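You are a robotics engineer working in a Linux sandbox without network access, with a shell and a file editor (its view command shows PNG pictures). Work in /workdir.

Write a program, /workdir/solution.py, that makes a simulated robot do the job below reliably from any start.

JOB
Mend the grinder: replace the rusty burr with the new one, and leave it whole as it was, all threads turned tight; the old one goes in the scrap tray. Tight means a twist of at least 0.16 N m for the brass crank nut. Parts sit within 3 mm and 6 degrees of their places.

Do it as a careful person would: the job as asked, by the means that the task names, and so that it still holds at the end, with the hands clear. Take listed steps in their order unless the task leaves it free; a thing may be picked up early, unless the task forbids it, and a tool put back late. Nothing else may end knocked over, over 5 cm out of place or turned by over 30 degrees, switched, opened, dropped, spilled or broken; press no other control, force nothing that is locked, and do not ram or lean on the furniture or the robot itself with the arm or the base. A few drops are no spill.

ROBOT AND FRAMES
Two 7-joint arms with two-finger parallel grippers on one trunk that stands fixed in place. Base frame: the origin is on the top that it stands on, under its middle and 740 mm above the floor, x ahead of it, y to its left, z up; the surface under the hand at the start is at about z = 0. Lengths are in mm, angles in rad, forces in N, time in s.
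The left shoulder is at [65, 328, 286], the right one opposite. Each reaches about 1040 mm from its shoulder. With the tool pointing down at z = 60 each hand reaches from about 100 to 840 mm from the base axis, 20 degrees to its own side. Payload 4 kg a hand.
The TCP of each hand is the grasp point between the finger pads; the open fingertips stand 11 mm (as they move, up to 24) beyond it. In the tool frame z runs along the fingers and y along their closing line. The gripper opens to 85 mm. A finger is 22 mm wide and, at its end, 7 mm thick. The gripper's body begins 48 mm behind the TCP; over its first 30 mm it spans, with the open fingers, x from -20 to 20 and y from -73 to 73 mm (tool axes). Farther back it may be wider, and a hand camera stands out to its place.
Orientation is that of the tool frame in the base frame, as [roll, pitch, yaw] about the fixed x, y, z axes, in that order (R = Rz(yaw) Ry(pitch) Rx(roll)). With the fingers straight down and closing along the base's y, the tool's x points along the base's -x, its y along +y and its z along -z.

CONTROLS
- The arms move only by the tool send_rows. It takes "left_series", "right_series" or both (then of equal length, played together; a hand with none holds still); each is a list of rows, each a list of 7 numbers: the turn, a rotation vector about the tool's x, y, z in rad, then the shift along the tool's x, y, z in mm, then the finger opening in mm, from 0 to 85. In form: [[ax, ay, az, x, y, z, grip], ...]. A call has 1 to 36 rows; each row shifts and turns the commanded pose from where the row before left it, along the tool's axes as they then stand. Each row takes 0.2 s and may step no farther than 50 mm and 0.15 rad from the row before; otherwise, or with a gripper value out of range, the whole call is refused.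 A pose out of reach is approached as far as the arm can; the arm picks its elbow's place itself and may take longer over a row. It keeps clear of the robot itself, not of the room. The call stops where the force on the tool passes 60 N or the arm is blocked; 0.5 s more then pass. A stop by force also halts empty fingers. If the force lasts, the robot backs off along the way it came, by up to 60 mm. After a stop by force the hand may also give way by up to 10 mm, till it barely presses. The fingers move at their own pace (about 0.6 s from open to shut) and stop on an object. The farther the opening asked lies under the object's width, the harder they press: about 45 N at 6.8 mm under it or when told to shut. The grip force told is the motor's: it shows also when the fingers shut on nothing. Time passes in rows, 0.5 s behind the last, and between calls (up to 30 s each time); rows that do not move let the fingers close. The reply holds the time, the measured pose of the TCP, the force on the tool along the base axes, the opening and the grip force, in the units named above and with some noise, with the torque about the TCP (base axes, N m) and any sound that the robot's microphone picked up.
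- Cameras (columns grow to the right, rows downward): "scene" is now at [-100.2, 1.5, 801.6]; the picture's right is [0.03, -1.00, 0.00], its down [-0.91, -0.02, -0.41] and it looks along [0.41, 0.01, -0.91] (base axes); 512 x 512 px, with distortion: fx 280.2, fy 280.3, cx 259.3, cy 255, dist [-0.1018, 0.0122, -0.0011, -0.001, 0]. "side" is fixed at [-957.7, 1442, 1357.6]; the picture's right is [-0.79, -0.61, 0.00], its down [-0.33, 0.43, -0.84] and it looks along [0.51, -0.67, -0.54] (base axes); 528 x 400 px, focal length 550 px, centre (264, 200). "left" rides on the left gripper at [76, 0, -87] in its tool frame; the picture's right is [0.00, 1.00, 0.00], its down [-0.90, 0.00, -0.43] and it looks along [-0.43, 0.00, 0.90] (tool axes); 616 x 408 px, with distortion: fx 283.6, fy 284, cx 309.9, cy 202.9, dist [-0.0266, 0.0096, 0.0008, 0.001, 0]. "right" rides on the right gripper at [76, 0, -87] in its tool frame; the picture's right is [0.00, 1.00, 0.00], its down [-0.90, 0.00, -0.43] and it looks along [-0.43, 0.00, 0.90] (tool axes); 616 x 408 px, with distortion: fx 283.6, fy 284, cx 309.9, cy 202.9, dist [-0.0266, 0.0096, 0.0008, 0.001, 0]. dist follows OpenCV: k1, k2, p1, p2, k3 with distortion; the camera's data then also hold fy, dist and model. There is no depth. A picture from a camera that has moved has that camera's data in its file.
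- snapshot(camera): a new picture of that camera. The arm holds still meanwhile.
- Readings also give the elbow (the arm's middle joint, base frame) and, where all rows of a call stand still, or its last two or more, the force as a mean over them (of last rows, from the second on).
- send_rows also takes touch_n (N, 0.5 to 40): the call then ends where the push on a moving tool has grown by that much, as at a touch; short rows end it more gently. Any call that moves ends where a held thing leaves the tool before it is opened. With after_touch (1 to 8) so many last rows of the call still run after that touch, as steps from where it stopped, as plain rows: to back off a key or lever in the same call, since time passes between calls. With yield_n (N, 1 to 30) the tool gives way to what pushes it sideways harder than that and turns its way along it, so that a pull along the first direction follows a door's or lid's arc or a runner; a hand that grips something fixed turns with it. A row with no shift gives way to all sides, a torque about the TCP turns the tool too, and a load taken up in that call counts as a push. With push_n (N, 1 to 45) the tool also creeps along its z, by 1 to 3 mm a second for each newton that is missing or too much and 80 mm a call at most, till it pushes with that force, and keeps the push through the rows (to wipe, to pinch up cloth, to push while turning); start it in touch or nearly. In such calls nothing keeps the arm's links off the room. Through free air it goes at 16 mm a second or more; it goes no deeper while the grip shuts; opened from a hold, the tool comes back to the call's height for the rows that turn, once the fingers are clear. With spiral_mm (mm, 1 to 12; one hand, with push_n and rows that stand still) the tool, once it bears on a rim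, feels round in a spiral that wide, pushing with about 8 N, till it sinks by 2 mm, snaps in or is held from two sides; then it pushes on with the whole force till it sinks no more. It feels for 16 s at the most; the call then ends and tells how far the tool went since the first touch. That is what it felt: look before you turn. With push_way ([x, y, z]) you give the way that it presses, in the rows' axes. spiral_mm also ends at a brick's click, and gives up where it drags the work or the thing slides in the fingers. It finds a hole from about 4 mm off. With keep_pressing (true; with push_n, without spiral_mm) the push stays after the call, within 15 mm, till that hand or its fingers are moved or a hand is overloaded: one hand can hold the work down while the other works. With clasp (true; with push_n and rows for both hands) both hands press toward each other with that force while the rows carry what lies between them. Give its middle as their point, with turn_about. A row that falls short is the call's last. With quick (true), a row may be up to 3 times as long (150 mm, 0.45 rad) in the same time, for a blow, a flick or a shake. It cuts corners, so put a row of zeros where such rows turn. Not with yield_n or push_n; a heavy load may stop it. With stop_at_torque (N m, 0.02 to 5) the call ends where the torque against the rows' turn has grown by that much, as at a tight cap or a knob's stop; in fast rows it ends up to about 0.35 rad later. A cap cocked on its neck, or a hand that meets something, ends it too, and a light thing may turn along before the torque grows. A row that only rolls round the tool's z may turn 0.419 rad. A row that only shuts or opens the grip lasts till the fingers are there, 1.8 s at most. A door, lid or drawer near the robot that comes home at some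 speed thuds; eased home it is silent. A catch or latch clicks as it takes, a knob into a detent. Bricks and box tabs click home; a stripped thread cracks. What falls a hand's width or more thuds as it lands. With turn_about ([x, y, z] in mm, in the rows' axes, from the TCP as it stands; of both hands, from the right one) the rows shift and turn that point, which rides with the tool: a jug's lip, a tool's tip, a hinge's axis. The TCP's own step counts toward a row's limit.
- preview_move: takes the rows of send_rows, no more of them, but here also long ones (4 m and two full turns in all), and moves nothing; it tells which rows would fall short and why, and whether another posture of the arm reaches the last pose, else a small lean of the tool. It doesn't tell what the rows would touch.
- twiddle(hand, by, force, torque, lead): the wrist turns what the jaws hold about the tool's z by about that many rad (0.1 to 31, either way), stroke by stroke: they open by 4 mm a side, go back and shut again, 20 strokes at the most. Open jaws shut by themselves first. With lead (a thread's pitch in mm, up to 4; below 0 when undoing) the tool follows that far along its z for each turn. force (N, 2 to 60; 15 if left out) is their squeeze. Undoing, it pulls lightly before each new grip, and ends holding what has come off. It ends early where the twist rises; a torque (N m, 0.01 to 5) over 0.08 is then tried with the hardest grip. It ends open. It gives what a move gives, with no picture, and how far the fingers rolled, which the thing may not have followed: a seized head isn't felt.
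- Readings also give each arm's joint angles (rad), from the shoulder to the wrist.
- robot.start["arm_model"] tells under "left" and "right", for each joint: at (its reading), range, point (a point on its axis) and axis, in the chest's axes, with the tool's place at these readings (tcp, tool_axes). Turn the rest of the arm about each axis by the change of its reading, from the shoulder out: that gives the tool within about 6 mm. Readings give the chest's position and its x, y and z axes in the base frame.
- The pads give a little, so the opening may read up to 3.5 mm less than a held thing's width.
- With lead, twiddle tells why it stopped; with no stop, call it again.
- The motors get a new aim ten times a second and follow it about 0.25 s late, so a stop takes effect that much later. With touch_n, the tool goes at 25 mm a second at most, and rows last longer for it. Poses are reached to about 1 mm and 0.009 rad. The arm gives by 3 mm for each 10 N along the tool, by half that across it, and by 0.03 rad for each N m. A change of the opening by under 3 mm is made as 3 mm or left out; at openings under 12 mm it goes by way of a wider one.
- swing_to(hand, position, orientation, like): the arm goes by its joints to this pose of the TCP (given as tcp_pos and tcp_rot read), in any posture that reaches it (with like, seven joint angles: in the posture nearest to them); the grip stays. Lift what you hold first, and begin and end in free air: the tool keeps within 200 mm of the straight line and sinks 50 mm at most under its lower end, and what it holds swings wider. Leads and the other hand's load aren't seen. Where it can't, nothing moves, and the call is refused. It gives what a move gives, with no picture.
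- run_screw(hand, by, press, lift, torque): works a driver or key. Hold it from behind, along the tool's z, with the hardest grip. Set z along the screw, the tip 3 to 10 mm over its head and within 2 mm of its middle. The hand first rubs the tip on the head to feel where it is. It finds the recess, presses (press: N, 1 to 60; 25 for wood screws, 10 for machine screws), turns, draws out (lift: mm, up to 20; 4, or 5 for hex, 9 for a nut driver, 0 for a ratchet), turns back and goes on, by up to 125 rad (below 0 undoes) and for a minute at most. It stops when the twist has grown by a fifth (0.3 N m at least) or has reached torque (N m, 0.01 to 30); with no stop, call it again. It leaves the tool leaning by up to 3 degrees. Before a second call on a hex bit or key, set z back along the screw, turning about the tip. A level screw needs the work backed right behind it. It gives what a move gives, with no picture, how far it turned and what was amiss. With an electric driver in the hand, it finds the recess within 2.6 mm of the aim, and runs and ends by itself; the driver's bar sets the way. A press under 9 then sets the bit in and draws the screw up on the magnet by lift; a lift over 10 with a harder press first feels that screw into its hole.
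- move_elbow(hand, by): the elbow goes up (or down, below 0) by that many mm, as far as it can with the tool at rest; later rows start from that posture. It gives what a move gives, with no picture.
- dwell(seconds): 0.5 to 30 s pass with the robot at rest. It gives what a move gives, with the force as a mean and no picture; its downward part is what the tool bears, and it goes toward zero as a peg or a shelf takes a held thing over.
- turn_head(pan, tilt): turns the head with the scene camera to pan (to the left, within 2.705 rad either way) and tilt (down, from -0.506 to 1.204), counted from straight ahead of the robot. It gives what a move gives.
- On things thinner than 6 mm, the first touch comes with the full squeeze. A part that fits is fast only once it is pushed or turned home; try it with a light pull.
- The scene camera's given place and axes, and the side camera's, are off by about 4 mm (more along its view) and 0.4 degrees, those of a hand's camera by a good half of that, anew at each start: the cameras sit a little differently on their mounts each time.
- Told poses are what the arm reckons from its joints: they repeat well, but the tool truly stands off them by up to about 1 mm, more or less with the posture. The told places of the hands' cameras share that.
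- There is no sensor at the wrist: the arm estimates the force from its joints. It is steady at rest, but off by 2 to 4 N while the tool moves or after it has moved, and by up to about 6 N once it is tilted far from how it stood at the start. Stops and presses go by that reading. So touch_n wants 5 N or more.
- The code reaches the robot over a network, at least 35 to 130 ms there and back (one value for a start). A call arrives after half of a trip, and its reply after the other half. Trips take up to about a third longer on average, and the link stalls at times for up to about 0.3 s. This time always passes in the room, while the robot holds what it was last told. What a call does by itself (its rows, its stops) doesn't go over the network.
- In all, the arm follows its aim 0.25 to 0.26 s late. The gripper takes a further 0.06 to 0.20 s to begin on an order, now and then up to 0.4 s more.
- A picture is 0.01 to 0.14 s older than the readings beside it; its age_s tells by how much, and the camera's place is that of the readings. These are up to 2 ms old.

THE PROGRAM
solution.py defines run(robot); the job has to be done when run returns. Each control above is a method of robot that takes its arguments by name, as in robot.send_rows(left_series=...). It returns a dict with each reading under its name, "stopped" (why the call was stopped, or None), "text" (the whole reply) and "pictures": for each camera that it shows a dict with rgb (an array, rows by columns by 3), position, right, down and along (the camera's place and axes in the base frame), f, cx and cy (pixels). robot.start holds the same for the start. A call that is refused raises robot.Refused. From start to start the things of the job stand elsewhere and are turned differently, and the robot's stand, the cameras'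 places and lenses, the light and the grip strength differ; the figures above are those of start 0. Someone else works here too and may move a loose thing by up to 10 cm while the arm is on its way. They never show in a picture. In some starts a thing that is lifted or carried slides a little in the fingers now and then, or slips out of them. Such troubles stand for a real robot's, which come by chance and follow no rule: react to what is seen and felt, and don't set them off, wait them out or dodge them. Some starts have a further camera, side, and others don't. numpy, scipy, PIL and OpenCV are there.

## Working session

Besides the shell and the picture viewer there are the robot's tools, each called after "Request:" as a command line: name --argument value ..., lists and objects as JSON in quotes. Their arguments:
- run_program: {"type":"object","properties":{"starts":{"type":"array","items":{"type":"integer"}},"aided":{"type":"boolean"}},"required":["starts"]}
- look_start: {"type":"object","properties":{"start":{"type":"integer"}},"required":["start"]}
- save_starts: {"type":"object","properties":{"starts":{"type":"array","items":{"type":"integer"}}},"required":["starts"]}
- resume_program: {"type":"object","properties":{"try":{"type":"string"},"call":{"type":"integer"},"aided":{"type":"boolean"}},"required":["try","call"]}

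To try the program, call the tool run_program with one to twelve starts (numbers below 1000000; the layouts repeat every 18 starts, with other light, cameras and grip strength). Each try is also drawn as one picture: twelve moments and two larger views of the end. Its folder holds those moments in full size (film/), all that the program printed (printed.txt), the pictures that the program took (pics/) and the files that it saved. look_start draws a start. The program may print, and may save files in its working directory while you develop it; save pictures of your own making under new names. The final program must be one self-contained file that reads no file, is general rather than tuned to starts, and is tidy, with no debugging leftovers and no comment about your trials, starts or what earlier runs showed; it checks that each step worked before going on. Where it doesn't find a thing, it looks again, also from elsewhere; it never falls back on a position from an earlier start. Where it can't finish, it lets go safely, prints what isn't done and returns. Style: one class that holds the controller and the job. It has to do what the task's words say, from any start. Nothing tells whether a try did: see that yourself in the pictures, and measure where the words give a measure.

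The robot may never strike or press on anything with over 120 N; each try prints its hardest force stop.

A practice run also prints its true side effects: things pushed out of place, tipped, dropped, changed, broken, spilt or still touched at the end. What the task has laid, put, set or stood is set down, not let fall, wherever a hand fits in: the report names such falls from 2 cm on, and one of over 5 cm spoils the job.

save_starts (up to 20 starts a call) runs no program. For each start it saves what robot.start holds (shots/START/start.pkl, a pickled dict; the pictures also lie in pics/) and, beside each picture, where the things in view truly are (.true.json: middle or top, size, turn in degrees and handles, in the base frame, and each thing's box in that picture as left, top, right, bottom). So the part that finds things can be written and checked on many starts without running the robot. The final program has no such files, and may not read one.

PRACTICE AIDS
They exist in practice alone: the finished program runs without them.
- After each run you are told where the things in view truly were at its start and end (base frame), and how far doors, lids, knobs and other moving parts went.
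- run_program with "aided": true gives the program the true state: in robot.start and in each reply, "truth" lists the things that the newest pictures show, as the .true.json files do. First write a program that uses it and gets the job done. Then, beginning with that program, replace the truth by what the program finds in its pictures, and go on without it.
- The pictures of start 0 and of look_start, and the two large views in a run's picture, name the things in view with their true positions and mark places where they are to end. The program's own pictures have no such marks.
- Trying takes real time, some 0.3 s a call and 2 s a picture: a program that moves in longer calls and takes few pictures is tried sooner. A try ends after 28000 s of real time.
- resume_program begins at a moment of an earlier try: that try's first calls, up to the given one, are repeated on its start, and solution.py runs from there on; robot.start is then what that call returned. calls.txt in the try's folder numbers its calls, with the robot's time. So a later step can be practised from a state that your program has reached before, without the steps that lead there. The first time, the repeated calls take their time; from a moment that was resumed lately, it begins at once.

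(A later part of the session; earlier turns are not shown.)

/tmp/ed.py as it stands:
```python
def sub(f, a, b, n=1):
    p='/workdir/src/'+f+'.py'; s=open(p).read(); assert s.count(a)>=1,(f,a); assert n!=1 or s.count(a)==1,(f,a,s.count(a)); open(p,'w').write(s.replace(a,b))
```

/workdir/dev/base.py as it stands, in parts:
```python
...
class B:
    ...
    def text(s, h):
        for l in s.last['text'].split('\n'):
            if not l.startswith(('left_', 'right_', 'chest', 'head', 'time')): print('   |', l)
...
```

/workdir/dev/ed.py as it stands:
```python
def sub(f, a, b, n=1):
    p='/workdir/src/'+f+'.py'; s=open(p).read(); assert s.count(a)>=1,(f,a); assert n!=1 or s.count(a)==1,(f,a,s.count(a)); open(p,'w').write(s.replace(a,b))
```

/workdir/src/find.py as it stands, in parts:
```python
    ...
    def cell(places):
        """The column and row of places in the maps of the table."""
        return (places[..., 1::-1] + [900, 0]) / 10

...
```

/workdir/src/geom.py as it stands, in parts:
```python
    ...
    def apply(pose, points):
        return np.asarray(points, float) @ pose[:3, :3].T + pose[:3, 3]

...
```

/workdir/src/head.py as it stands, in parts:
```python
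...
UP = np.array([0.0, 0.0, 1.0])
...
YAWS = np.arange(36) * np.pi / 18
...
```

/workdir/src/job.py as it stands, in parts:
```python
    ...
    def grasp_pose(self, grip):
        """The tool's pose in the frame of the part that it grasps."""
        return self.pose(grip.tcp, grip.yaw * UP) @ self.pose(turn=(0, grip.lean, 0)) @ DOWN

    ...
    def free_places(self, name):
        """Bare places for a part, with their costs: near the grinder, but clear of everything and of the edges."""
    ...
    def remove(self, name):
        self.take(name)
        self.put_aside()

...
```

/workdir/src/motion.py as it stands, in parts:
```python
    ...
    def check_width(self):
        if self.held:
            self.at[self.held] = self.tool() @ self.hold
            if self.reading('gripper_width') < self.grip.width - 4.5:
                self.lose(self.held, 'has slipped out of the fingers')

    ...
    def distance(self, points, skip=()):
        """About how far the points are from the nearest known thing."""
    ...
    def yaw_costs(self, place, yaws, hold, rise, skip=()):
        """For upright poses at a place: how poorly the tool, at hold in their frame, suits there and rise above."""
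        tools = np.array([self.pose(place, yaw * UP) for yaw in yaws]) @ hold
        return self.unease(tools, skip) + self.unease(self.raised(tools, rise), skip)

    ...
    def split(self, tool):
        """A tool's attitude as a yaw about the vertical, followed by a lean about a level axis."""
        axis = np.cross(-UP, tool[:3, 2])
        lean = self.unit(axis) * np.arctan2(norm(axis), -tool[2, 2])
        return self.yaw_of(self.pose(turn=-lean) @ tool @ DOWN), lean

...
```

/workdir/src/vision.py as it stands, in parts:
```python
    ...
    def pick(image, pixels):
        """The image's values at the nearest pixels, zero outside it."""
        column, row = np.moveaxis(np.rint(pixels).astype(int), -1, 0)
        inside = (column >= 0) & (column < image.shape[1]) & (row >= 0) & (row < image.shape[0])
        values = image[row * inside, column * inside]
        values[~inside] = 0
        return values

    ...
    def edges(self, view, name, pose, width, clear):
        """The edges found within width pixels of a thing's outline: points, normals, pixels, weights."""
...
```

```bash
cd /workdir && grep -H "SLID hopper" runs/*/log.txt | cut -c1-170 | awk '{print}' | tail -70; cat dev/plan.py; cat dev/log.py | head -120
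```

```text
runs/029_start15/log.txt: 251.3     !! SLID hopper [-1.9 -0.  33.8] -> [-2.1 -0.6 76.3] true [617.0, 143.0, 105.0] 175.0 0
runs/036_start45/log.txt: 297.3     !! SLID hopper [ 0.4  0.6 34.4] -> [-0.2 -0.6 64. ] true [580.0, -185.0, 105.0] 43.0 0
runs/038_start55/log.txt: 257.4     !! SLID hopper [ 0.5  0.4 34.6] -> [ 2.3  0.  36.1] true [540.0, -74.0, 236.0] 12.0 22
runs/038_start56/log.txt: 355.8     !! SLID hopper [ 0.4  0.2 33.7] -> [-25.1 -22.2 282.4] true [433.0, -144.0, 29.0] 63.0 89
runs/038_start58/log.txt: 252.6     !! SLID hopper [ 1.3 -0.4 33.5] -> [-54.7  47.3 165.2] true [635.0, -363.0, 43.0] -22.0 54
runs/038_start58/log.txt: 338.9      !! SLID hopper [11.9  0.4  1. ] -> [13.9 -0.7  2.2] true [362.0, -150.0, 279.0] 111.0 1
runs/038_start58/log.txt: 345.7      !! SLID hopper [13.9 -0.7  2.2] -> [ 11.1  46.3 133.2] true [429.0, -244.0, 40.0] 25.0 113
runs/038_start66/log.txt: 528.0     !! SLID hopper [-0.7 -0.8 34.2] -> [-462.4  843.3  793. ] true [1089.0, -631.0, -679.0] 143.0 160
runs/039_start73/log.txt: 346.2     !! SLID hopper [ 0.2 -0.5 34.4] -> [144.8 255.2 258.6] true [793.0, -265.0, 41.0] 178.0 117
runs/039_start73/log.txt: 471.9      !! SLID hopper [23.9 -1.2 12. ] -> [24.7  1.1 11.8] true [420.0, -282.0, 118.0] -16.0 114
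runs/039_start73/log.txt: 478.5      !! SLID hopper [24.1  1.  12.1] -> [28.1  1.   7.2] true [420.0, -282.0, 35.0] -7.0 103
runs/039_start73/log.txt: 487.1   !! SLID hopper [27.7  1.7  6.6] -> [  8.3  -3.4 190.5] true [392.0, -244.0, 41.0] -30.0 117
runs/039_start74/log.txt: 491.2     !! SLID hopper [ 1.4  0.1 35.1] -> [-239.1 -191.3  255.3] true [218.0, 29.0, 29.0] 104.0 88
runs/039_start74/log.txt: 890.6     !! SLID hopper [ 1.  -0.1 33.3] -> [-409.3   50.  1007.1] true [183.0, -653.0, -619.0] -172.0 48
runs/039_start76/log.txt: 590.1     !! SLID hopper [-0.5  0.3 35. ] -> [-48.1  45.1 260.2] true [583.0, -388.0, 29.0] -147.0 88
runs/039_start77/log.txt: 857.8     !! SLID hopper [ 0.5 -0.1 33.4] -> [-265.  -208.8  423.8] true [208.0, -486.0, -100.0] -51.0 93
runs/039_start78/log.txt: 361.5     !! SLID hopper [-0.2 -0.8 34.6] -> [ 13.4 -75.4 272.8] true [318.0, 55.0, 29.0] -93.0 88
runs/039_start80/log.txt: 435.3     !! SLID hopper [-0.5 -0.6 34.1] -> [ 63.4  51.1 266.4] true [503.0, -229.0, 31.0] 62.0 88
runs/039_start81/log.txt: 431.0     !! SLID hopper [-0.5  0.5 34.1] -> [  59.  -309.9  304.1] true [362.0, 202.0, 29.0] 157.0 88
runs/039_start81/log.txt: 774.0      !! SLID hopper [-0.6 -8.2  3.5] -> [ 27.5 -26.5  79.2] true [440.0, 81.0, 42.0] -169.0 64
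runs/039_start82/log.txt: 266.4     !! SLID hopper [ 0.6 -0.1 35.7] -> [  41.7 -286.1  273.9] true [427.0, 159.0, 31.0] 15.0 85
runs/039_start82/log.txt: 340.4      !! SLID hopper [12.2 -0.4 -0.3] -> [9.5 0.1 1.4] true [541.0, 90.0, 122.0] -116.0 2
runs/049_start90/log.txt: 426.7     !! SLID hopper [-0.8  0.7 33.1] -> [ 0.2  0.3 36.2] true [183.0, 86.0, 234.0] -75.0 0
runs/052_start105/log.txt: 249.4     !! SLID hopper [-0.7  0.6 34.5] -> [-0.3 -1.3 79.3] true [617.0, 143.0, 105.0] 178.0 0
runs/052_start122/log.txt: 503.9      !! SLID hopper [13.8 -0.4  0.6] -> [118.7  61.5 155.4] true [462.0, 657.0, 37.0] 39.0 102
runs/059_start132/log.txt: 420.3     !! SLID hopper [ 0.9 -0.2 33.6] -> [179.8 -89.9 165. ] true [630.0, -219.0, 32.0] -116.0 92
runs/059_start136/log.txt: 443.4     !! SLID hopper [ 0.5  0.3 34.2] -> [ 3.4  0.2 36.5] true [697.0, -185.0, 234.0] 5.0 0
runs/062_start144/log.txt: 413.2     !! SLID hopper [ 0.4  0.  33.5] -> [ 58.   17.4 101.7] true [686.0, 258.0, 29.0] -135.0 88
runs/062_start152/log.txt: 506.3      !! SLID hopper [-1.1 -0.8  8.2] -> [-0.6 -7.4  4.4] true [431.0, -9.0, 46.0] 17.0 79
runs/062_start159/log.txt: 248.6     !! SLID hopper [ 1.3 -0.1 35. ] -> [ 1.  1. 93.] true [616.0, 143.0, 105.0] 175.0 0
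"""Offline kinematic run of the job's travels, with jittered layouts; measures true clearance with a fine hand model."""
import sys, pickle, glob, numpy as np, cv2, io, contextlib
SRC = sys.argv[1]; SEEDS = eval(sys.argv[2])
exec(''.join(open(f'/workdir/{SRC}/{n}.py').read() for n in ('head', 'geom', 'models', 'vision', 'motion', 'find', 'job')))
np.set_printoptions(precision=1, suppress=True, linewidth=200)
LAY = {}
for lay in range(18):
    c = [d for d in sorted(glob.glob('/workdir/runs/05[239]_start*') + glob.glob('/workdir/runs/049_start*')) if int(d.split('start')[1]) % 18 == lay]
    LAY[lay] = [pickle.load(open(sorted(glob.glob(x + '/v_*.pkl'))[6], 'rb'))[1] for x in c], pickle.load(open(f'/workdir/shots/{lay}/start.pkl', 'rb'))
CR = []
class R:
    class Refused(Exception): pass
class Sim(Mender):
    def __init__(s, seed):
        s.rng = np.random.default_rng(seed); states, start = LAY[seed % 18]; st = states[seed // 18 % len(states)]
        r = R(); r.start = start; super().__init__(r); s.seed = seed
        for k in ('at', 'fitted'): setattr(s, k, {n: p.copy() for n, p in st[k].items()})
        for k in ('crank_yaw', 'hand', 'table', 'inland', 'bare', 'shoulder'): setattr(s, k, st[k])
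        s.aim = s.goal = st['tool']; s.roll7 = s.posture(s.aim[None])[1][0]; s.log = []; s.noway = 0; s.step = ''
        s.wild = seed // 18 % 2
        for n in ('tray', 'new burr'): s.nudge(n, 100 if s.wild else 12)
    def nudge(s, n, by):
        for _ in range(50):
            p = s.at[n].copy(); a = s.rng.uniform(0, 6.3); p[:2, 3] += s.rng.uniform(0, by) * np.array([np.cos(a), np.sin(a)])
            if s.distance(p[None, :3, 3] + 10 * UP, [n])[0] > {'tray': 85, 'crank': 85}.get(n, 45) and s.pick(s.inland, s.cell(p[None, :3, 3]))[0] > 60: s.at[n] = p; return
    def tool(s, hand=None): return s.aim
    def reading(s, name):
        if name == 'joint angles': return np.array([0, 0, 0, 0, 0, 0, -np.sign(s.shoulder[1]) * s.roll7])
        return np.array(s.grip.width if s.grip else 85.0)
    def dense(s, path):
        poses = s.rows(path, 6.0, 0.04)[1]
        return np.array([s.aim, *poses])
    def reachable(s, path):
        p = np.array(s.rows(path, 25.0)[1]); strain, roll, _, wr = s.posture(p)
        roll = np.unwrap(np.r_[s.roll7, roll])
        others = [n for n in s.at if n != 'idle hand']
        idle = s.distance(wr, others).min() - 58
        return strain.max() < 45 and np.abs(roll).max() < 3.3 and idle > -25
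    def follow(s, path, step=30.0, **o):
        p = np.array(s.rows(path, 25.0)[1]); s.roll7 = np.unwrap(np.r_[s.roll7, s.posture(p)[1]])[-1]
        s.aim = path[-1]; s.check_width(); return False
    def clearance(s, tools):
        gap = max(s.opening, s.grip.width if s.held else 0); tip = s.fingertip(gap); g = s.grid
        pts = [g([-11, 0, 11], [gap / 2, gap / 2 + 8], np.linspace(tip - 38, tip, 6)), g([-20, 0, 20], np.linspace(gap / 2 + 3, gap / 2 + 28, 4), [tip - 45]), g(np.linspace(-20, 20, 6), np.linspace(0, 73, 10), [-48, -62, -78])]
        pts = np.vstack(pts); pts = np.vstack([pts, pts * [1, -1, 1]]); balls = np.vstack([np.c_[pts, np.zeros(len(pts))], s.HAND_BALLS[6:]])
        if s.held: c = s.apply(s.hold, np.vstack([x[::3] for x in s.shapes[s.held].bulk])); balls = np.vstack([balls, np.c_[c, np.zeros(len(c))]])
        P = np.einsum('nij,bj->nbi', tools[:, :3, :3], balls[:, :3]) + tools[:, None, :3, 3]
        best = {n: (s.distance(P, [k for k in s.at if k != n]) - balls[:, 3]).min(1) for n in s.at if n not in ('idle hand', s.held)}
        n = min(best, key=lambda k: best[k].min()); return best[n].min(), n, best[n][0], best[n][-1]
    def travel(s, goal):
        s.goal = goal; rs = s.routes(goal)
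        for i, route in enumerate(rs):
            if s.reachable(route): break
        else:
            s.noway += 1; s.log.append(('noway', s.step, len(rs), s.aim[:3, 3], goal[:3, 3])); raise s.NoWay('no way')
        c = s.crowding(np.array(route[:-1]), ['idle hand']).max(); CR.append((c, s.posture(np.array(route[:-1]))[0].max(), i)); gap, thing, g0, g1 = s.clearance(s.dense(route)) if c > 1 else (99, '', 99, 99); thing += ' c%.1f' % c
        s.log.append((gap, s.step, thing, round(g0), round(g1), s.aim[:3, 3], goal[:3, 3], np.array(route[:-1])[:, 2, 3][[0, (len(route) - 1) // 2, -1]]))
        s.follow(route)
    def jaws(s, o): s.opening = float(o)
    def centre(s, goal, point): s.follow([goal])
    def look(s): return None
    def find(s, name, leeway=15): return True
    def locate(s, *a): return True
    def measure_hold(s, v): pass
    def rest(s, h): s.aim = s.chain(h, s.REST)[1]
    def unscrew(s): s.close_on('nut')
    def screw_on(s): s.let_go('nut')
    def settle_crank(s, limit): s.let_go('crank')
    def sag(s): return 0.0
    def draw_off(s):
        s.follow([s.upright([*(s.aim @ s.hold)[:2, 3], s.clear_height(s.held)])]); del s.fitted[s.held]
    def set_down(s, pose, opening=None):
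        n = s.held; s.follow([pose @ inv(s.hold)]); s.at[n] = pose; s.let_go(n, opening)
        if s.wild and n != 'old burr' and s.rng.random() < 0.5: s.nudge(n, 150)
    def slide_on(s):
        name = s.held; high = s.clear_height(name); pose = s.seat(name)
        if name != 'crank': pose = s.best_yaw(pose[:3, 3], inv(s.hold), high - pose[2, 3], ['body', *s.fitted], swing=np.pi / 2 * (name == 'nut'))
        s.travel(s.raised(pose, high - pose[2, 3]) @ inv(s.hold)); s.follow([pose @ inv(s.hold)]); s.fitted[name] = inv(s.at['body']) @ s.seat(name); s.at[name] = s.seat(name)
    def install(s, name):
        s.take(name); s.slide_on(); s.let_go(name); s.at[name] = s.seat(name)
    def prepare(s): pass
    def calibrate(s): pass
    def persist(s, action, *a):
        s.step = action.__name__ + ' ' + ' '.join(a); return super().persist(action, *a)
logs = []
for seed in SEEDS:
    m = Sim(seed); out = io.StringIO()
    with contextlib.redirect_stdout(out): m.run()
    if 'mended' not in out.getvalue() or 'stays' in out.getvalue(): print(seed, 'FAILED', out.getvalue().strip().split('\n')[-1][:120])
    for l in m.log:
        if l[0] == 'noway': print(seed, seed % 18, *l) if m.noway < 4 else 0
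        else:
            logs.append(l[0] if l[0] < min(l[3], l[4]) - 2 else 99)
            if logs[-1] < 15: print(seed, seed % 18, 'gap %.0f' % l[0], *l[1:])
logs = np.array(logs); print(len(logs), 'travels; gaps <0, <8, <15, <25:', [(logs < x).sum() for x in (0, 8, 15, 25)])
CR = np.array(CR); print('crowd >2,4,6.5,9:', [(CR[:, 0] > x).sum() for x in (2, 4, 6.5, 9)], 'strain >5,15,30:', [(CR[:, 1] > x).sum() for x in (5, 15, 30)], 'not first', (CR[:, 2] > 0).sum())


import pickle, time, traceback
NAMES = {'body': 'spice grinder body', 'tray': 'scrap tray', 'new burr': 'new burr', 'leaflet': 'spice grinder leaflet', 'nut': 'brass crank nut', 'crank': 'grinder crank', 'hopper': 'copper hopper', 'old burr': 'rusty burr'}
MID = {'body': (0, 0, 86), 'tray': (0, 0, 11), 'new burr': (0, 0, 11), 'old burr': (0, 0, 11), 'leaflet': (0, 0, 133), 'nut': (0, 0, 7.5), 'crank': (36, 0, 20), 'hopper': (0, 0, 33)}
np.set_printoptions(precision=1, suppress=True, linewidth=250)


class Dev(Mender):
    def __init__(s, robot):
        s.f = open('log.txt', 'w', buffering=1); s.n = 0; s.depth = 0; s.truth = {}; s.calls = 0
        super().__init__(robot)
    def say(s, *a): print('%6.1f' % s.readings['time_s'], ' ' * s.depth, *a, file=s.f)
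    def var(s, n): return ([x is s.shapes[n] for x in s.lies[n]] + [True]).index(True) % len(s.lies[n]) if n in s.lies else ''
    def off(s, n, pose=None):
        t = s.truth.get(NAMES.get(n)); pose = s.at.get(n) if pose is None else pose
        if not t or pose is None: return ''
        return 'est-true %s tilt %s' % (s.apply(pose @ s.shapes[n].lie, MID[n]) - t['centre'], t['tilt'])
    def call(s, control, **kw):
        r = super().call(control, **kw); s.calls += 1
        for o in r.get('truth') or []:
            if 'centre' in o:
                old = s.truth.get(o['name'])
                if old and norm(np.subtract(old['centre'], o['centre'])) > 1.8 and NAMES.get(s.held) != o['name'] and not (control == 'twiddle' and 'nut' in o['name']): s.say('!! MOVED', o['name'], old['centre'], '->', o['centre'], o['yaw'], o['tilt'])
                s.truth[o['name']] = o
        if s.held and control != 'snapshot' and NAMES[s.held] in s.truth and any(o['name'] == NAMES[s.held] for o in r.get('truth') or []):
            t = s.truth[NAMES[s.held]]; rel = s.apply(inv(s.tool()), t['centre']); old = getattr(s, 'rel', None)
            if old and old[0] == s.held and norm(rel - old[1]) > 2.3: s.say('!! SLID', s.held, old[1], '->', rel, 'true', t['centre'], t['yaw'], t['tilt'])
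            s.rel = (s.held, rel)
        elif not s.held: s.rel = None
        extra = [l for l in r['text'].split('\n') if not l.startswith(('left_', 'right_', 'chest', 'head', 'time', 'taken', 'right joints', 'left joints', 'truth')) and l.strip()]
        if s.hand and control != 'snapshot':
            k = {a: (len(b) if 'series' in a else b) for a, b in kw.items() if a not in ('hand', 'position', 'orientation', 'like')}
            s.say('#%d' % s.calls, control[:7], *k.values(), s.reading('tcp_pos'), 'w', s.reading('gripper_width'), 'F', s.reading('ft_force'), 'q', s.reading('joint angles'), 'ez', int(s.reading('elbow')[2]), s.off(s.held, s.tool() @ s.hold) if s.held else '', '; '.join(extra)[:200])
        elif control == 'snapshot':
            p = list(r['pictures'].values())[0]; s.n += 1
            state = dict(variants={n: s.var(n) for n in s.lies}, fallen=s.fallen, at=dict(s.at), held=s.held, hold=s.hold, fitted=dict(s.fitted), mount=s.mount, wood=s.wood, crank_yaw=s.crank_yaw, hand=s.hand, truth=dict(s.truth),
                         tool=s.tool() if s.hand else None, width=s.reading('gripper_width') if s.hand else None, table=s.table, inland=s.inland, bare=s.bare, shoulder=s.shoulder)
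            p = dict(p); p['rgb'] = cv2.imencode('.png', p['rgb'])[1]
            pickle.dump((p, state), open('v_%03d.pkl' % s.n, 'wb')); s.say('#%d' % s.calls, 'PIC', s.n)
        return r
    def refine(s, view, name, pose, spread, clear):
        T, sh = super().refine(view, name, pose, spread, clear); s.say('refine', name, s.var(name), 'share %.2f' % sh, T[:3, 3], 'tilt %.1f' % np.degrees(np.arccos(min(T[2, 2], 1))), s.off(name, T)); return T, sh
    def fit_hold(s, view, pose, spread):
        T, sh = super().fit_hold(view, pose, spread); s.say('fit_hold', 'share %.2f' % sh, (inv(view.tool) @ T)[:3, 3], 'tilt %.1f' % np.degrees(np.arccos(min(T[2, 2], 1))), s.off(s.held, T)); return T, sh
    def reachable(s, path):
        ok = super().reachable(path)
        if not ok:
            p = [path[0], *path[1:-2:1 + len(path) // 30], *path[-2:]]
            s.say('! unreachable', path[0][:3, 3], path[-1][:3, 3], 'z', path[-1][:3, 2].round(2).tolist(), len(p), s.robot.preview_move(**{s.hand + '_series': s.rows(p, 900.0, 3.0)[0]})['text'][29:160])
        return ok
    def spot(s, view, name, *a):
        T, sc = super().spot(view, name, *a)
        if sc > 0: s.say('spot', name, s.var(name), 'score %.2f' % sc, T[:3, 3], s.off(name, T))
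        return T, sc


def wrap_method(name):
    inner = getattr(Mender, name)
    def method(s, *a, **k):
        s.say('>', name, *[x for x in a if isinstance(x, (str, float, int))]); s.depth += 1
        try:
            r = inner(s, *a, **k)
            if isinstance(r, (bool, float, np.bool_, str, list)): s.say('=', r)
            if name == 'identify': s.say('IDENT', a[1], '%.2f' % r[1], 'variant', s.var(a[1]), s.off(a[1], r[0]) if r[1] else '')
            if name == 'close_on' and s.grip is not s.GRIPS[a[0]]: s.say('GRIP', s.grip.lean, round(s.grip.yaw, 2), s.grip.width)
            if name == 'calibrate': s.say('mount', s.mount[:3, 3], Rotation.from_matrix(s.mount[:3, :3]).as_rotvec() * 1000, 'crank', np.degrees(s.crank_yaw), s.off('body'), s.off('crank'))
            return r
        except (Mender.Setback, Mender.Failed) as e:
            if not hasattr(e, 'told'): e.told = 1; s.say('!! RAISED', type(e).__name__, e)
            raise
        finally: s.depth -= 1
    setattr(Dev, name, method)


for _n in DEV_METHODS: wrap_method(_n)


def run(robot):
    m = Dev(robot)
    try: m.run()
    except Exception as e: print('EXC', repr(e)); m.say('!! EXC', traceback.format_exc())
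    for o in m.truth.values(): m.say('END', o['name'], o['centre'], o['yaw'], o['tilt'])
```

```bash
cd /workdir && cat src/find.py; nproc
```

```text
    # ------------------------------------------------------------------ finding things

    def look(self):
        picture = self.call('snapshot', camera=self.hand)['pictures'][self.hand]
        return self.develop(picture, self.tool(), self.reading('gripper_width'))

    def places(self, step):
        """Places all over the table."""
        low, high = self.table.min((0, 1)), self.table.max((0, 1))
        places = self.grid(np.arange(low[0], high[0], step), np.arange(low[1], high[1], step), [0])
        return places[self.pick(self.inland, self.cell(places)) > 10]

    @staticmethod
    def cell(places):
        """The column and row of places in the maps of the table."""
        return (places[..., 1::-1] + [900, 0]) / 10

    def map_table(self, view):
        """The table's outline, and maps of the distance from it and from anything that isn't bare wood."""
        cells = self.grid(np.arange(0, 1400, 10), np.arange(-900, 900, 10), [0])

        def patches(material):
            image = np.uint8(self.pick(view.maps[material], self.project(view, cells)) > 0.5).reshape(140, 180)
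            return cv2.morphologyEx(cv2.medianBlur(image, 3), cv2.MORPH_OPEN, np.ones((5, 5)))

        sure, labels = patches('sure wood') > 0, cv2.connectedComponents(patches('wood'))[1]
        if not sure.any():
            raise self.Failed('no table is in sight')
        wood = labels == np.bincount(labels[sure]).argmax()
        self.table = cv2.convexHull(cells[(wood & sure).ravel(), :2].astype(np.float32))
        corners = np.rint(self.cell(self.table[:, 0])).astype(np.int32)
        inside = cv2.fillConvexPoly(np.zeros(wood.shape, np.uint8), corners, 1)
        framed = (np.pad(image.astype(np.uint8), 1) for image in (wood & inside, inside))
        self.bare, self.inland = (10 * cv2.distanceTransform(image, cv2.DIST_L2, 5)[1:-1, 1:-1] for image in framed)

    def survey(self, names, pan=0.0, tilt=1.0):
        """Look for these things with the head's camera. Returns those that it found."""
        self.call('turn_head', pan=pan, tilt=tilt)
        view = self.develop(self.call('snapshot', camera='scene')['pictures']['scene'])
        if self.table is None:
            self.map_table(view)
        found = []
        for name in names:
            step, least = {'leaflet': (20, 0.3), 'body': (10, 0.25), 'tray': (14, 0.35)}.get(name, (6, 0.4))
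            larger = {'leaflet': [], 'body': ['leaflet']}.get(name, ['leaflet', 'body'])
            clear = self.mask(view, [other for other in larger if other in self.at])
            pose, score = self.spot(view, name, self.places(step), step, clear)
            if score > least:
                if name == 'leaflet':
                    poses = [pose @ self.pose((x, 0, 0), yaw * UP) for x in (-50, 0, 50) for yaw in (-0.04, 0, 0.04)]
                    pose = self.shift_onto_edges(view, name, poses, 30, clear)
                self.record(name, pose)
                found.append(name)
        return found

    def seat(self, name):
        """A part's pose on the grinder."""
        return self.at['body'] @ self.pose(self.SEAT[name] * UP, (self.crank_yaw or 0.0) * (name == 'crank') * UP)

    def record(self, name, pose):
        """Note where a thing is; what sits on the grinder goes with it."""
        if name == 'body' and name in self.at:
            quarters = np.round(self.wrap(self.yaw_of(self.at[name]) - self.yaw_of(pose)) / (np.pi / 2))
            pose = pose @ self.pose(turn=quarters * np.pi / 2 * UP)
        self.at[name] = pose
        if name == 'body':
            self.at.update({part: pose @ place for part, place in self.fitted.items()})

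    def hiders(self, view, name):
        """The things that may stand in front of this one, or be taken for it: all but those just behind it."""
        if name == 'body':
            return [self.held] if self.held else []
        others = [other for other in self.at if other not in (name, 'tray', 'idle hand')]
        if name == 'tray':
            return [other for other in others if other != 'old burr' or self.held == other]
        if name not in self.at:
            return others
        place = self.at[name][:3, 3]
        away = self.unit((place - view.camera[:3, 3]) * [1, 1, 0])
        corners = {other: self.apply(self.at[other], np.vstack(self.shapes[other].bulk)) - place for other in others}
        return [other for other, points in corners.items()
                if (points @ away).min() < 0 or norm(points, axis=1).min() > 90]

    def lock(self, view, name, poses, reach, clear):
        """Fit a standing thing's outline, starting near these poses. Returns its pose and the share that fits."""
        pose = self.shift_onto_edges(view, name, poses, reach, clear)
        height = 3.0 if self.crank_yaw is None else 0.6
        if name == 'body':
            for _ in range(2):
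                pose, share = self.refine(view, name, pose, [3, 3, height, 1e-4, 1e-4, 0.04], clear)
                clear = clear * self.mask(view, self.fitted, pose @ inv(self.at['body']))
            return pose, share
        return self.refine(view, name, pose, [3, 3, height, 1e-4, 1e-4, 1e-4 if self.is_round(name) else 0.05], clear)

    def is_round(self, name):
        return len(self.shapes[name].yaws) == 1

    def sight(self, view, name, places, clear):
        """Find a thing among the places by its colours, and then fit its outline."""
        pose, score = self.spot(view, name, places, 5.0, clear)
        if score < 0.08:
            return pose, 0.0
        turns = np.arange(-4, 5) * 0.05 if name in ('tray', 'crank') else self.shapes[name].yaws
        reach = 24 if name == 'tray' else 12 if name in ('body', 'hopper', self.fallen) else 8
        return self.lock(view, name, [pose @ self.pose(turn=turn * UP) for turn in turns], reach, clear)

    def over(self, name, places, half):
        """Which of the places lie over a thing's level top of this half length and width."""
        if name not in self.at:
            return np.zeros(len(places), bool)
        return (np.abs(self.apply(inv(self.at[name]), places)[:, :2]) < half).all(1)

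    def identify(self, view, name, places, pose, share):
        """Look for a better fit than this of a fallen part: any way up, on the table, in the tray or on the grinder."""
        places = places[~self.over('body', places, 24)]
        in_tray, on_plate = self.over('tray', places, (58, 43)), self.over('body', places, 60)
        fits = [(share, self.shapes[name], pose, self.colour_fit(view, name, pose, view.clear))]
        for height, chosen in ((0.0, ~(in_tray | on_plate)), (self.TRAY_FLOOR, in_tray), (self.PLATE, on_plate)):
            hiders = [other for other in self.hiders(view, name) if other != 'body' or height < self.PLATE]
            clear = self.mask(view, hiders)
            for shape in self.lies[name]:
                self.shapes[name] = shape
                pose, share = self.sight(view, name, places[chosen] + height * UP, clear)
                fits.append((share, shape, pose, self.colour_fit(view, name, pose, clear)))
        share, self.shapes[name], pose, _ = max(fits, key=lambda fit: fit[0] + 0.25 * fit[3] * (fit[0] > 0.45))
        return pose, share

    def locate(self, view, name, reach=140.0):
        """Find the grinder, or a loose thing, within reach of where it was. Returns whether it was seen."""
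        clear = self.mask(view, self.hiders(view, name))
        places = self.places(7 if name in ('body', 'tray') else 4)
        pose, share = None, 0.0
        if name in self.at:
            places = places[norm(places[:, :2] - self.at[name][:2, 3], axis=1) < reach]
            pose, share = self.lock(view, name, [self.at[name]], 4, clear)
        if name == self.fallen:
            pose, share = self.identify(view, name, places, pose, share)
        elif share < 0.8:
            pose, share = max((pose, share), self.sight(view, name, places, clear), key=lambda fit: fit[1])
        if share > 0.5:
            self.record(name, pose)
        return share > 0.5

    def colour_fit(self, view, name, pose, clear, first=None):
        return self.likeness(view, name, pose[None, :3, 3], self.yaw_of(pose), clear, first)[0]

    def on_shaft(self, view, name):
        """Find a part on the shaft, at its seat or above it. Returns whether it was seen."""
        clear = self.mask(view, ['nut'] if 'nut' in self.fitted and name != 'nut' else [])
        seat = self.at['body'] @ self.pose(self.SEAT[name] * UP)
        if name == 'crank':
            sag = self.pose(turn=(0, 0.07, 0))
            poses = [seat @ self.pose(turn=yaw * UP) @ sag for yaw in np.arange(120) * np.pi / 60]
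            spread = [0.5, 0.5, 0.3, 0.01, 0.05, 0.05]
        elif name in ('nut', 'hopper'):
            poses = [self.raised(seat, height) for height in np.arange(0, 15, 1.5)]
            spread = [0.5, 0.5, 2, 0.01, 0.01, 1e-4]
        else:
            poses, spread = [seat], [0.5, 0.5, 0.2, 1e-4, 1e-4, 1e-4]
        pose, share = self.refine(view, name, self.shift_onto_edges(view, name, poses, 0.7, clear), spread, clear)
        colour = self.colour_fit(view, name, pose, clear, first=1)
        enough = {'hopper': 0.68, 'old burr': 0.2, 'new burr': 0.35}.get(name, 0.5)
        if share < (enough if colour > 0.3 or name == 'crank' else 0.7):
            return False
        pose[:2, 3] = seat[:2, 3]
        self.at[name], self.fitted[name] = pose, inv(self.at['body']) @ pose
        self.fallen = None
        return True

    def overlook(self, place, height=270.0, anew=False):
        """Look down on a place from this height, the hand leaning where it has to; anew means from another side."""
        holds = [self.pose(height * UP, (0, lean, 0)) @ DOWN for lean in (0.0, 0.35, 0.675)]
        extra = 8 * anew * self.ramp(np.cos(YAWS - self.split(self.aim)[0]), 0, 1)
        tools = np.array([self.best_yaw(place * [1, 1, 0], hold, 0, extra=extra) @ hold for hold in holds])
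        self.travel(tools[(self.unease(tools) + [0, 0.5, 1]).argmin()])
        return self.look()

    def glance(self, name, place):
        """Look for a thing from above a place, if the arm gets there. A fallen part has to show twice at one spot."""
        for again in range(4):
            try:
                view = self.overlook(place, anew=again > 0)
            except self.NoWay:
                return again > 0
            if not self.locate(view, name, np.inf):
                return False
            if name != self.fallen or again and norm(self.at[name][:2, 3] - place[:2]) < 25:
                return True
            place = self.at[name][:3, 3]
        return False

    def search(self, name):
        """Look for a thing from above its last place, then from the head, then all over the table."""
        if name in self.at and self.glance(name, self.at[name][:3, 3]):
            return
        if not self.held:
            self.travel(self.chain(self.hand, self.REST)[1])
            if self.survey([name]) and self.glance(name, self.at[name][:3, 3]):
                return
        places = self.places(170)
        places = places[(np.abs(norm(places[:, :2] - self.shoulder[:2], axis=1) - 510) < 300)
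                        & (self.distance(places + 300 * UP) > 90) & (self.pick(self.inland, self.cell(places)) > 60)]
        while len(places):
            nearest = norm(places[:, :2] - self.aim[:2, 3], axis=1).argmin()
            if self.glance(name, places[nearest]):
                return
            places = np.delete(places, nearest, 0)
        raise self.Failed(f'the {name} is nowhere to be seen')

    def find(self, name, leeway=15.0):
        """See a thing from where the hand is, or else search for it. Returns whether it was where expected."""
        before, shape, view = self.at[name], self.shapes[name], self.look()
        watched = 'body' if name in self.fitted else name
        if not self.locate(view, watched):
            self.search(watched)
            return False
        if name in self.fitted and not self.on_shaft(view, name):
            self.lose(name, 'is not on the shaft')
        turn, shift = self.between(before, self.at[name])
        return self.shapes[name] is shape and norm(shift) < leeway and (norm(turn) < 0.2 or self.is_round(name))

    def lose(self, name, how):
        """Note that a part has to be looked for, below its last place."""
        self.fallen, self.held = name, None
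        self.fitted.pop(name, None)
        self.shapes[name] = self.lies[name][0]
        self.at[name] = self.pose(self.at[name][:3, 3] * [1, 1, 0])
        raise self.Lost(f'the {name} {how}')

    def seek(self, name):
        """Look for a lost part, first on the shaft if it was lost near the grinder."""
        if norm(self.at[name][:2, 3] - self.at['body'][:2, 3]) < 60:
            for look in (self.look, lambda: self.overlook(self.at['body'][:3, 3], 235)):
                view = look()
                if self.locate(view, 'body') and self.on_shaft(view, name):
                    return
        self.search(name)

    def calibrate(self):
        """Find how the hand's camera sits on its mount, from views of the grinder as the hand rolls above it."""
        self.search('body')
        view = self.overlook(self.at['body'][:3, 3])
        views, seen = [], []
        yaw = self.split(self.aim)[0] - self.posture(self.aim[None])[1][0]
        for roll in (None, -1.9, 0.0, 1.9):
            if roll is not None:
                self.travel(self.pose(self.at['body'][:3, 3] + 235 * UP, (yaw + roll) * UP) @ DOWN)
                view = self.look()
            before = self.at['body']
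            if not self.locate(view, 'body') or norm(self.at['body'][:2, 3] - before[:2, 3]) > 14:
                raise self.Setback('the grinder is not where it was')
            body = self.at['body']
            sightings = [(view, 'body', self.mask(view, self.fitted)), (view, 'nut', view.clear)]
            x, _ = self.fit(sightings, [3, 3, 3, 0.006, 0.006, 0.03], lambda x: [
                body @ self.pose(x[:3], x[3:]) @ self.pose(z * UP) for z in (0, self.SEAT['nut'])])
            views.append(view)
            seen.append(inv(view.camera) @ body @ self.pose(x[:3], x[3:]))
        marks = np.vstack([self.grid([-48, 48], [-48, 48], [72]), [self.SHAFT_TOP * UP] * 3])
        spread = np.array([3, 3, 3, 0.005, 0.005, 0.005, 9, 9, 1, 0.1])
        upright = self.pose(body[:3, 3] * [1, 1, 0], self.yaw_of(body) * UP)

        def unpack(x):
            x = x * spread
            return self.pose(x[:3], x[3:6]), upright @ self.pose(x[6:9], x[9] * UP)

        def misses(x):
            mount, body = unpack(x)
            return np.ravel([self.apply(view.told @ mount @ pose, marks) - self.apply(body, marks)
                             for view, pose in zip(views, seen)])

        x = least_squares(lambda x: np.r_[misses(x) / 0.6, x], np.zeros(10)).x
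        if misses(x).std() > 0.9:
            raise self.Setback('the views of the grinder do not agree')
        self.mount, body = unpack(x)
        self.record('body', body)
        for view in views:
            view.camera = view.told @ self.mount
        if not any(self.on_shaft(view, 'crank') for view in views):
            raise self.Setback('the crank is not to be seen on the grinder')
        self.crank_yaw = self.yaw_of(self.fitted['crank'])

    def fit_hold(self, view, pose, spread):
        """The held part's pose from its edges; spread bounds its shifts and turns at the fingertips."""
        tips = view.tool @ self.pose(15 * UP)

        def arrange(x):
            return [tips @ self.pose(x[:3], x[3:]) @ inv(tips) @ pose]

        x, shares = self.fit([(view, self.held, view.clear)], spread, arrange)
        return arrange(x)[0], shares[0]

    def measure_hold(self, view):
        """See how the part sits in the fingers, which have sideways play: as deep as it did, unless it has slid."""
        name, expected = self.held, view.tool @ self.hold
        across, closing, along = view.tool[:3, :3].T
        deeper = self.pose(2 * along) @ expected
        near = [self.shift_onto_edges(view, name, [expected], 3.5, view.clear, np.array([across, play * closing]))
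                for play in (0.2, 1.0)]
        far = self.shift_onto_edges(view, name, [deeper], 6, view.clear, np.array([0.5 * across, along]))
        pose, share = max((self.fit_hold(view, start, [1.5, 0.7, 0.2, 0.002, 0.01, 0.002]) for start in near),
                          key=lambda fit: fit[1])
        slid, better = self.fit_hold(view, far, [1.5, 0.7, 2.0, 0.002, 0.02, 0.002])
        if name != 'crank' and abs((slid[:3, 3] - expected[:3, 3]) @ along + 0.8) > 2.2 and better > share + 0.1:
            pose = slid
        if max(share, better) < 0.35:
            raise self.Setback(f'the {name} does not sit in the fingers as it should')
        self.hold = inv(view.tool) @ pose
        self.at[name] = pose

2
```

```bash
cd /workdir && cat > dev/park.py <<'E'
"""Where the parts get parked per layout (offline)."""
import sys
sys.argv = [sys.argv[0], sys.argv[1], '[]'] + sys.argv[2:]
src = open('/workdir/dev/plan.py').read().split('logs = []\nfor seed')[0]
exec(src)
from PIL import Image, ImageDraw
W = Image.new('RGB', (6 * 300, 3 * 360), 'white'); D = ImageDraw.Draw(W)
class P(Sim):
    def travel(s, goal): s.goal = goal; s.aim = goal
    def follow(s, path, step=30.0, **o): s.aim = path[-1]; s.check_width(); return False
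tot = []
for seed in range(18):
    m = P(seed); out = []
    for n in ('nut', 'crank', 'hopper'):
        m.remove(n); p = m.at[n][:3, 3]
        out.append('%s %4d %4d in %3d body %3d un %.1f' % (n, p[0], p[1], m.pick(m.inland, m.cell(p[None]))[0], norm(p - m.at['body'][:3, 3]), m.yaw_costs(p, YAWS, m.grasp_pose(m.GRIPS[n]), 70, [n]).min()))
    tot.append(m.pick(m.inland, m.cell(p[None]))[0])
    print(seed, m.hand[0], ' | '.join(out), '| body in', int(m.pick(m.inland, m.cell(m.at['body'][None, :3, 3]))[0]))
    ox, oy = (seed % 6) * 300 + 150, (seed // 6) * 360 + 345
    px = lambda q: (ox - q[1] * 0.28, oy - q[0] * 0.28)
    D.polygon([px(q) for q in m.table[:, 0]], outline='brown'); D.text((ox - 145, oy - 340), str(seed), fill='black')
    for n, col in (('body', 'black'), ('tray', 'red'), ('leaflet', 'blue'), ('new burr', 'gray'), ('nut', 'gold'), ('crank', 'green'), ('hopper', 'orange')):
        if n in m.at:
            q = m.apply(m.at[n], np.vstack(m.shapes[n].bulk))[:, :2].astype(np.float32)
            D.polygon([px(x) for x in cv2.convexHull(q)[:, 0]], fill=col)
    D.text(px(m.shoulder), 'S', fill='black')
print('hopper inland', np.sort(tot).round()); W.save(sys.argv[3])
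E
time python3 dev/park.py src /tmp/p0.png
```

```text
0 l nut  510  230 in 290 body 356 un 0.2 | crank  560  386 in 240 body 482 un 0.0 | hopper  630  275 in 170 body 484 un 0.0 | body in 190
1 r nut  525 -260 in 160 body 164 un 0.2 | crank  413   82 in 360 body 195 un 0.0 | hopper  615  -35 in 380 body 154 un 0.0 | body in 320
2 r nut  435  -20 in 400 body 217 un 0.0 | crank  318   71 in 330 body 361 un 0.3 | hopper  390 -125 in 300 body 185 un 0.5 | body in 220
3 r nut  570 -255 in 170 body 207 un 0.0 | crank  726 -300 in 130 body 359 un 0.0 | hopper  285   60 in 290 body 217 un 0.0 | body in 310
4 r nut  375   25 in 390 body 284 un 0.0 | crank  252   89 in 260 body 411 un 0.7 | hopper  615  -35 in 380 body 190 un 0.0 | body in 210
5 r nut  495   20 in 430 body 196 un 0.0 | crank  368   62 in 380 body 320 un 0.0 | hopper  435 -100 in 310 body 194 un 0.0 | body in 290
6 r nut  540 -230 in 190 body 184 un 0.0 | crank  725 -268 in 150 body 366 un 0.0 | hopper  450 -305 in 120 body 192 un 0.5 | body in 300
7 r nut  495 -240 in 160 body 179 un 0.6 | crank  273   76 in 280 body 226 un 0.8 | hopper  570 -300 in 100 body 262 un 0.0 | body in 330
8 r nut  555 -165 in 240 body 179 un 0.0 | crank  333   76 in 340 body 249 un 0.1 | hopper  660 -240 in 160 body 292 un 0.0 | body in 230
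9 r nut  540   20 in 420 body 208 un 0.0 | crank  466  -66 in 340 body 163 un 0.2 | hopper  690 -310 in 100 body 166 un 0.0 | body in 230
10 r nut  510 -210 in 190 body 185 un 0.2 | crank  398   57 in 390 body 383 un 0.0 | hopper  405 -120 in 280 body 296 un 0.2 | body in 210
11 r nut  630 -240 in 160 body 173 un 0.0 | crank  303   76 in 310 body 288 un 0.4 | hopper  555 -300 in 100 body 167 un 0.0 | body in 250
12 r nut  660 -195 in 230 body 189 un 0.0 | crank  545 -233 in 200 body 201 un 0.1 | hopper  345  -30 in 350 body 216 un 0.1 | body in 400
13 r nut  525 -175 in 250 body 183 un 0.0 | crank  665 -273 in 161 body 280 un 0.0 | hopper  300   50 in 310 body 295 un 0.0 | body in 430
14 l nut  450  100 in 300 body 206 un 0.3 | crank  560  228 in 190 body 354 un 0.0 | hopper  525  370 in 230 body 413 un 0.0 | body in 260
15 l nut  675  305 in 130 body 169 un 0.1 | crank  486  290 in 140 body 196 un 2.3 | hopper  300  -10 in 310 body 354 un 0.1 | body in 280
16 r nut  540 -210 in 210 body 169 un 0.0 | crank  303   91 in 310 body 218 un 0.1 | hopper  645 -150 in 280 body 205 un 0.0 | body in 360
17 r nut  675 -255 in 167 body 175 un 0.0 | crank  402  -21 in 410 body 182 un 0.8 | hopper  480 -300 in 130 body 175 un 0.1 | body in 290
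hopper inland [100. 100. 100. 120. 130. 160. 170. 230. 280. 280. 290. 300. 310. 310. 310. 350. 380. 380.]
real	0m13.502s
user	0m25.139s
sys	0m0.301s
```

View /tmp/p0.png

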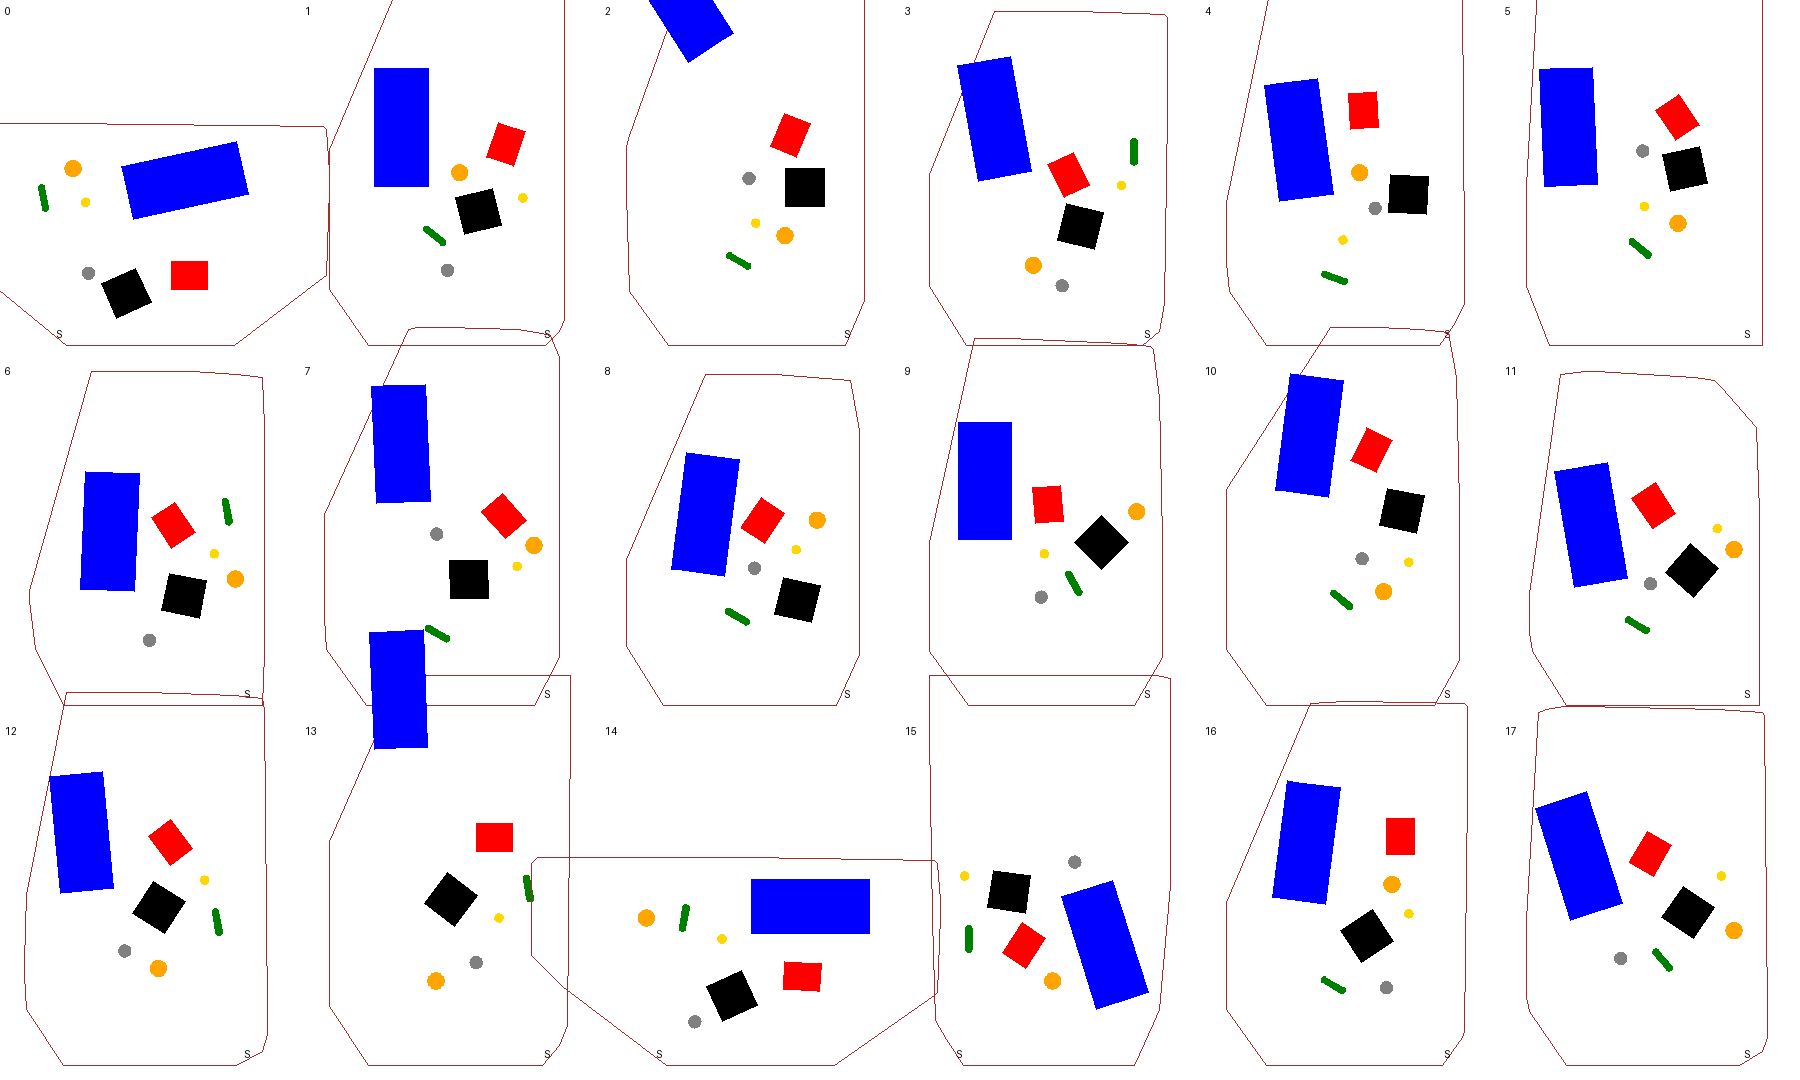

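```bash
cd /workdir
grep -H "SLID nut\|SLID crank\|SLID new\|SLID old" runs/*/log.txt | grep -E "true \[[-0-9.]+, [-0-9.]+, -" | cut -c1-170
python3 - <<'E'
import sys; sys.path.insert(0,'dev')
from ed import sub
sub('job', '''        """Bare places for a part, with their costs: near the grinder, but clear of everything and of the edges."""
        places = self.places(15)
        cells = self.cell(places)
        size = {'nut': 20, 'hopper': 30}.get(name, 55)
        room = self.distance(places + 10 * UP) - size
''', '''        """Bare places for a part, with their costs: near the grinder, but clear of everything and of the edges.

        The hopper rolls most easily, so it keeps farthest from the edges and has the first choice.
        """
        places = self.places(15)
        cells = self.cell(places)
        size, margin = {'nut': (20, 160), 'hopper': (30, 250)}.get(name, (55, 160))
        room = self.distance(places + 10 * UP) - size
        if name != 'hopper' and {'hopper', 'old burr'} <= set(self.fitted):
            kept = next(self.free_places('hopper'))[1]
            room = np.minimum(room, norm(places - kept, axis=1) - 30 - size)
''')
sub('job', "np.maximum(160 - self.pick(self.inland, cells), 0)", "np.maximum(margin - self.pick(self.inland, cells), 0)")
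E
python3 dev/park.py src /tmp/p1.png
```

```text
runs/038_start67/log.txt: 180.3     !! SLID nut [-1.1 -0.6 17. ] -> [-284.3   -7.9  512. ] true [616.0, -485.0, -122.0] -144.0 102
0 l nut  525  365 in 280 body 440 un 0.2 | crank  514  527 in 251 body 551 un 0.1 | hopper  510  230 in 290 body 356 un 0.0 | body in 190
1 r nut  525 -260 in 160 body 164 un 0.2 | crank  413   82 in 360 body 195 un 0.0 | hopper  615  -35 in 380 body 154 un 0.0 | body in 320
2 r nut  315   40 in 330 body 341 un 0.4 | crank  398 -127 in 290 body 177 un 4.0 | hopper  435   -5 in 420 body 229 un 0.0 | body in 220
3 r nut  555 -270 in 160 body 208 un 0.0 | crank  303   91 in 310 body 233 un 0.2 | hopper  675 -210 in 220 body 272 un 0.0 | body in 310
4 r nut  615  -35 in 380 body 190 un 0.0 | crank  237   74 in 250 body 411 un 1.5 | hopper  375   25 in 390 body 284 un 0.0 | body in 210
5 r nut  540   35 in 410 body 182 un 0.0 | crank  333   66 in 340 body 351 un 0.2 | hopper  435  -85 in 330 body 197 un 0.0 | body in 290
6 r nut  675 -245 in 180 body 310 un 0.0 | crank  651 -350 in  70 body 346 un 0.0 | hopper  540 -230 in 190 body 184 un 0.0 | body in 300
7 r nut  495 -240 in 160 body 179 un 0.6 | crank  606 -330 in  70 body 306 un 0.0 | hopper  270   45 in 280 body 210 un 0.0 | body in 330
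8 r nut  330   30 in 340 body 204 un 0.4 | crank  710 -263 in 140 body 348 un 0.0 | hopper  555 -165 in 240 body 179 un 0.0 | body in 230
9 r nut  435 -100 in 310 body 168 un 0.7 | crank  252   84 in 260 body 424 un 0.9 | hopper  540   20 in 420 body 208 un 0.0 | body in 230
10 r nut  375   15 in 390 body 376 un 0.1 | crank  575  111 in 340 body 319 un 0.0 | hopper  510 -180 in 220 body 184 un 0.0 | body in 210
11 r nut  630 -240 in 160 body 173 un 0.0 | crank  591 -330 in  70 body 211 un 0.0 | hopper  285   45 in 290 body 276 un 0.0 | body in 250
12 r nut  660 -195 in 230 body 189 un 0.0 | crank  606 -300 in 130 body 271 un 0.0 | hopper  465 -180 in 250 body 176 un 0.0 | body in 400
13 r nut  660 -190 in 240 body 199 un 0.0 | crank  318   81 in 330 body 285 un 0.2 | hopper  510 -175 in 250 body 189 un 0.0 | body in 430
14 l nut  525  235 in 230 body 326 un 0.0 | crank  560  391 in 190 body 453 un 0.0 | hopper  465  115 in 290 body 224 un 0.0 | body in 260
15 l nut  675  305 in 130 body 169 un 0.1 | crank  486  290 in 140 body 196 un 2.3 | hopper  300  -10 in 310 body 354 un 0.1 | body in 280
16 r nut  315   45 in 330 body 179 un 0.3 | crank  515 -278 in 140 body 225 un 1.0 | hopper  615 -180 in 250 body 195 un 0.0 | body in 360
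17 r nut  675 -255 in 167 body 175 un 0.0 | crank  531 -330 in 100 body 193 un 0.6 | hopper  390  -45 in 390 body 180 un 0.0 | body in 290
hopper inland [190. 220. 220. 240. 250. 250. 250. 280. 290. 290. 290. 310. 330. 380. 390. 390. 420. 420.]
```

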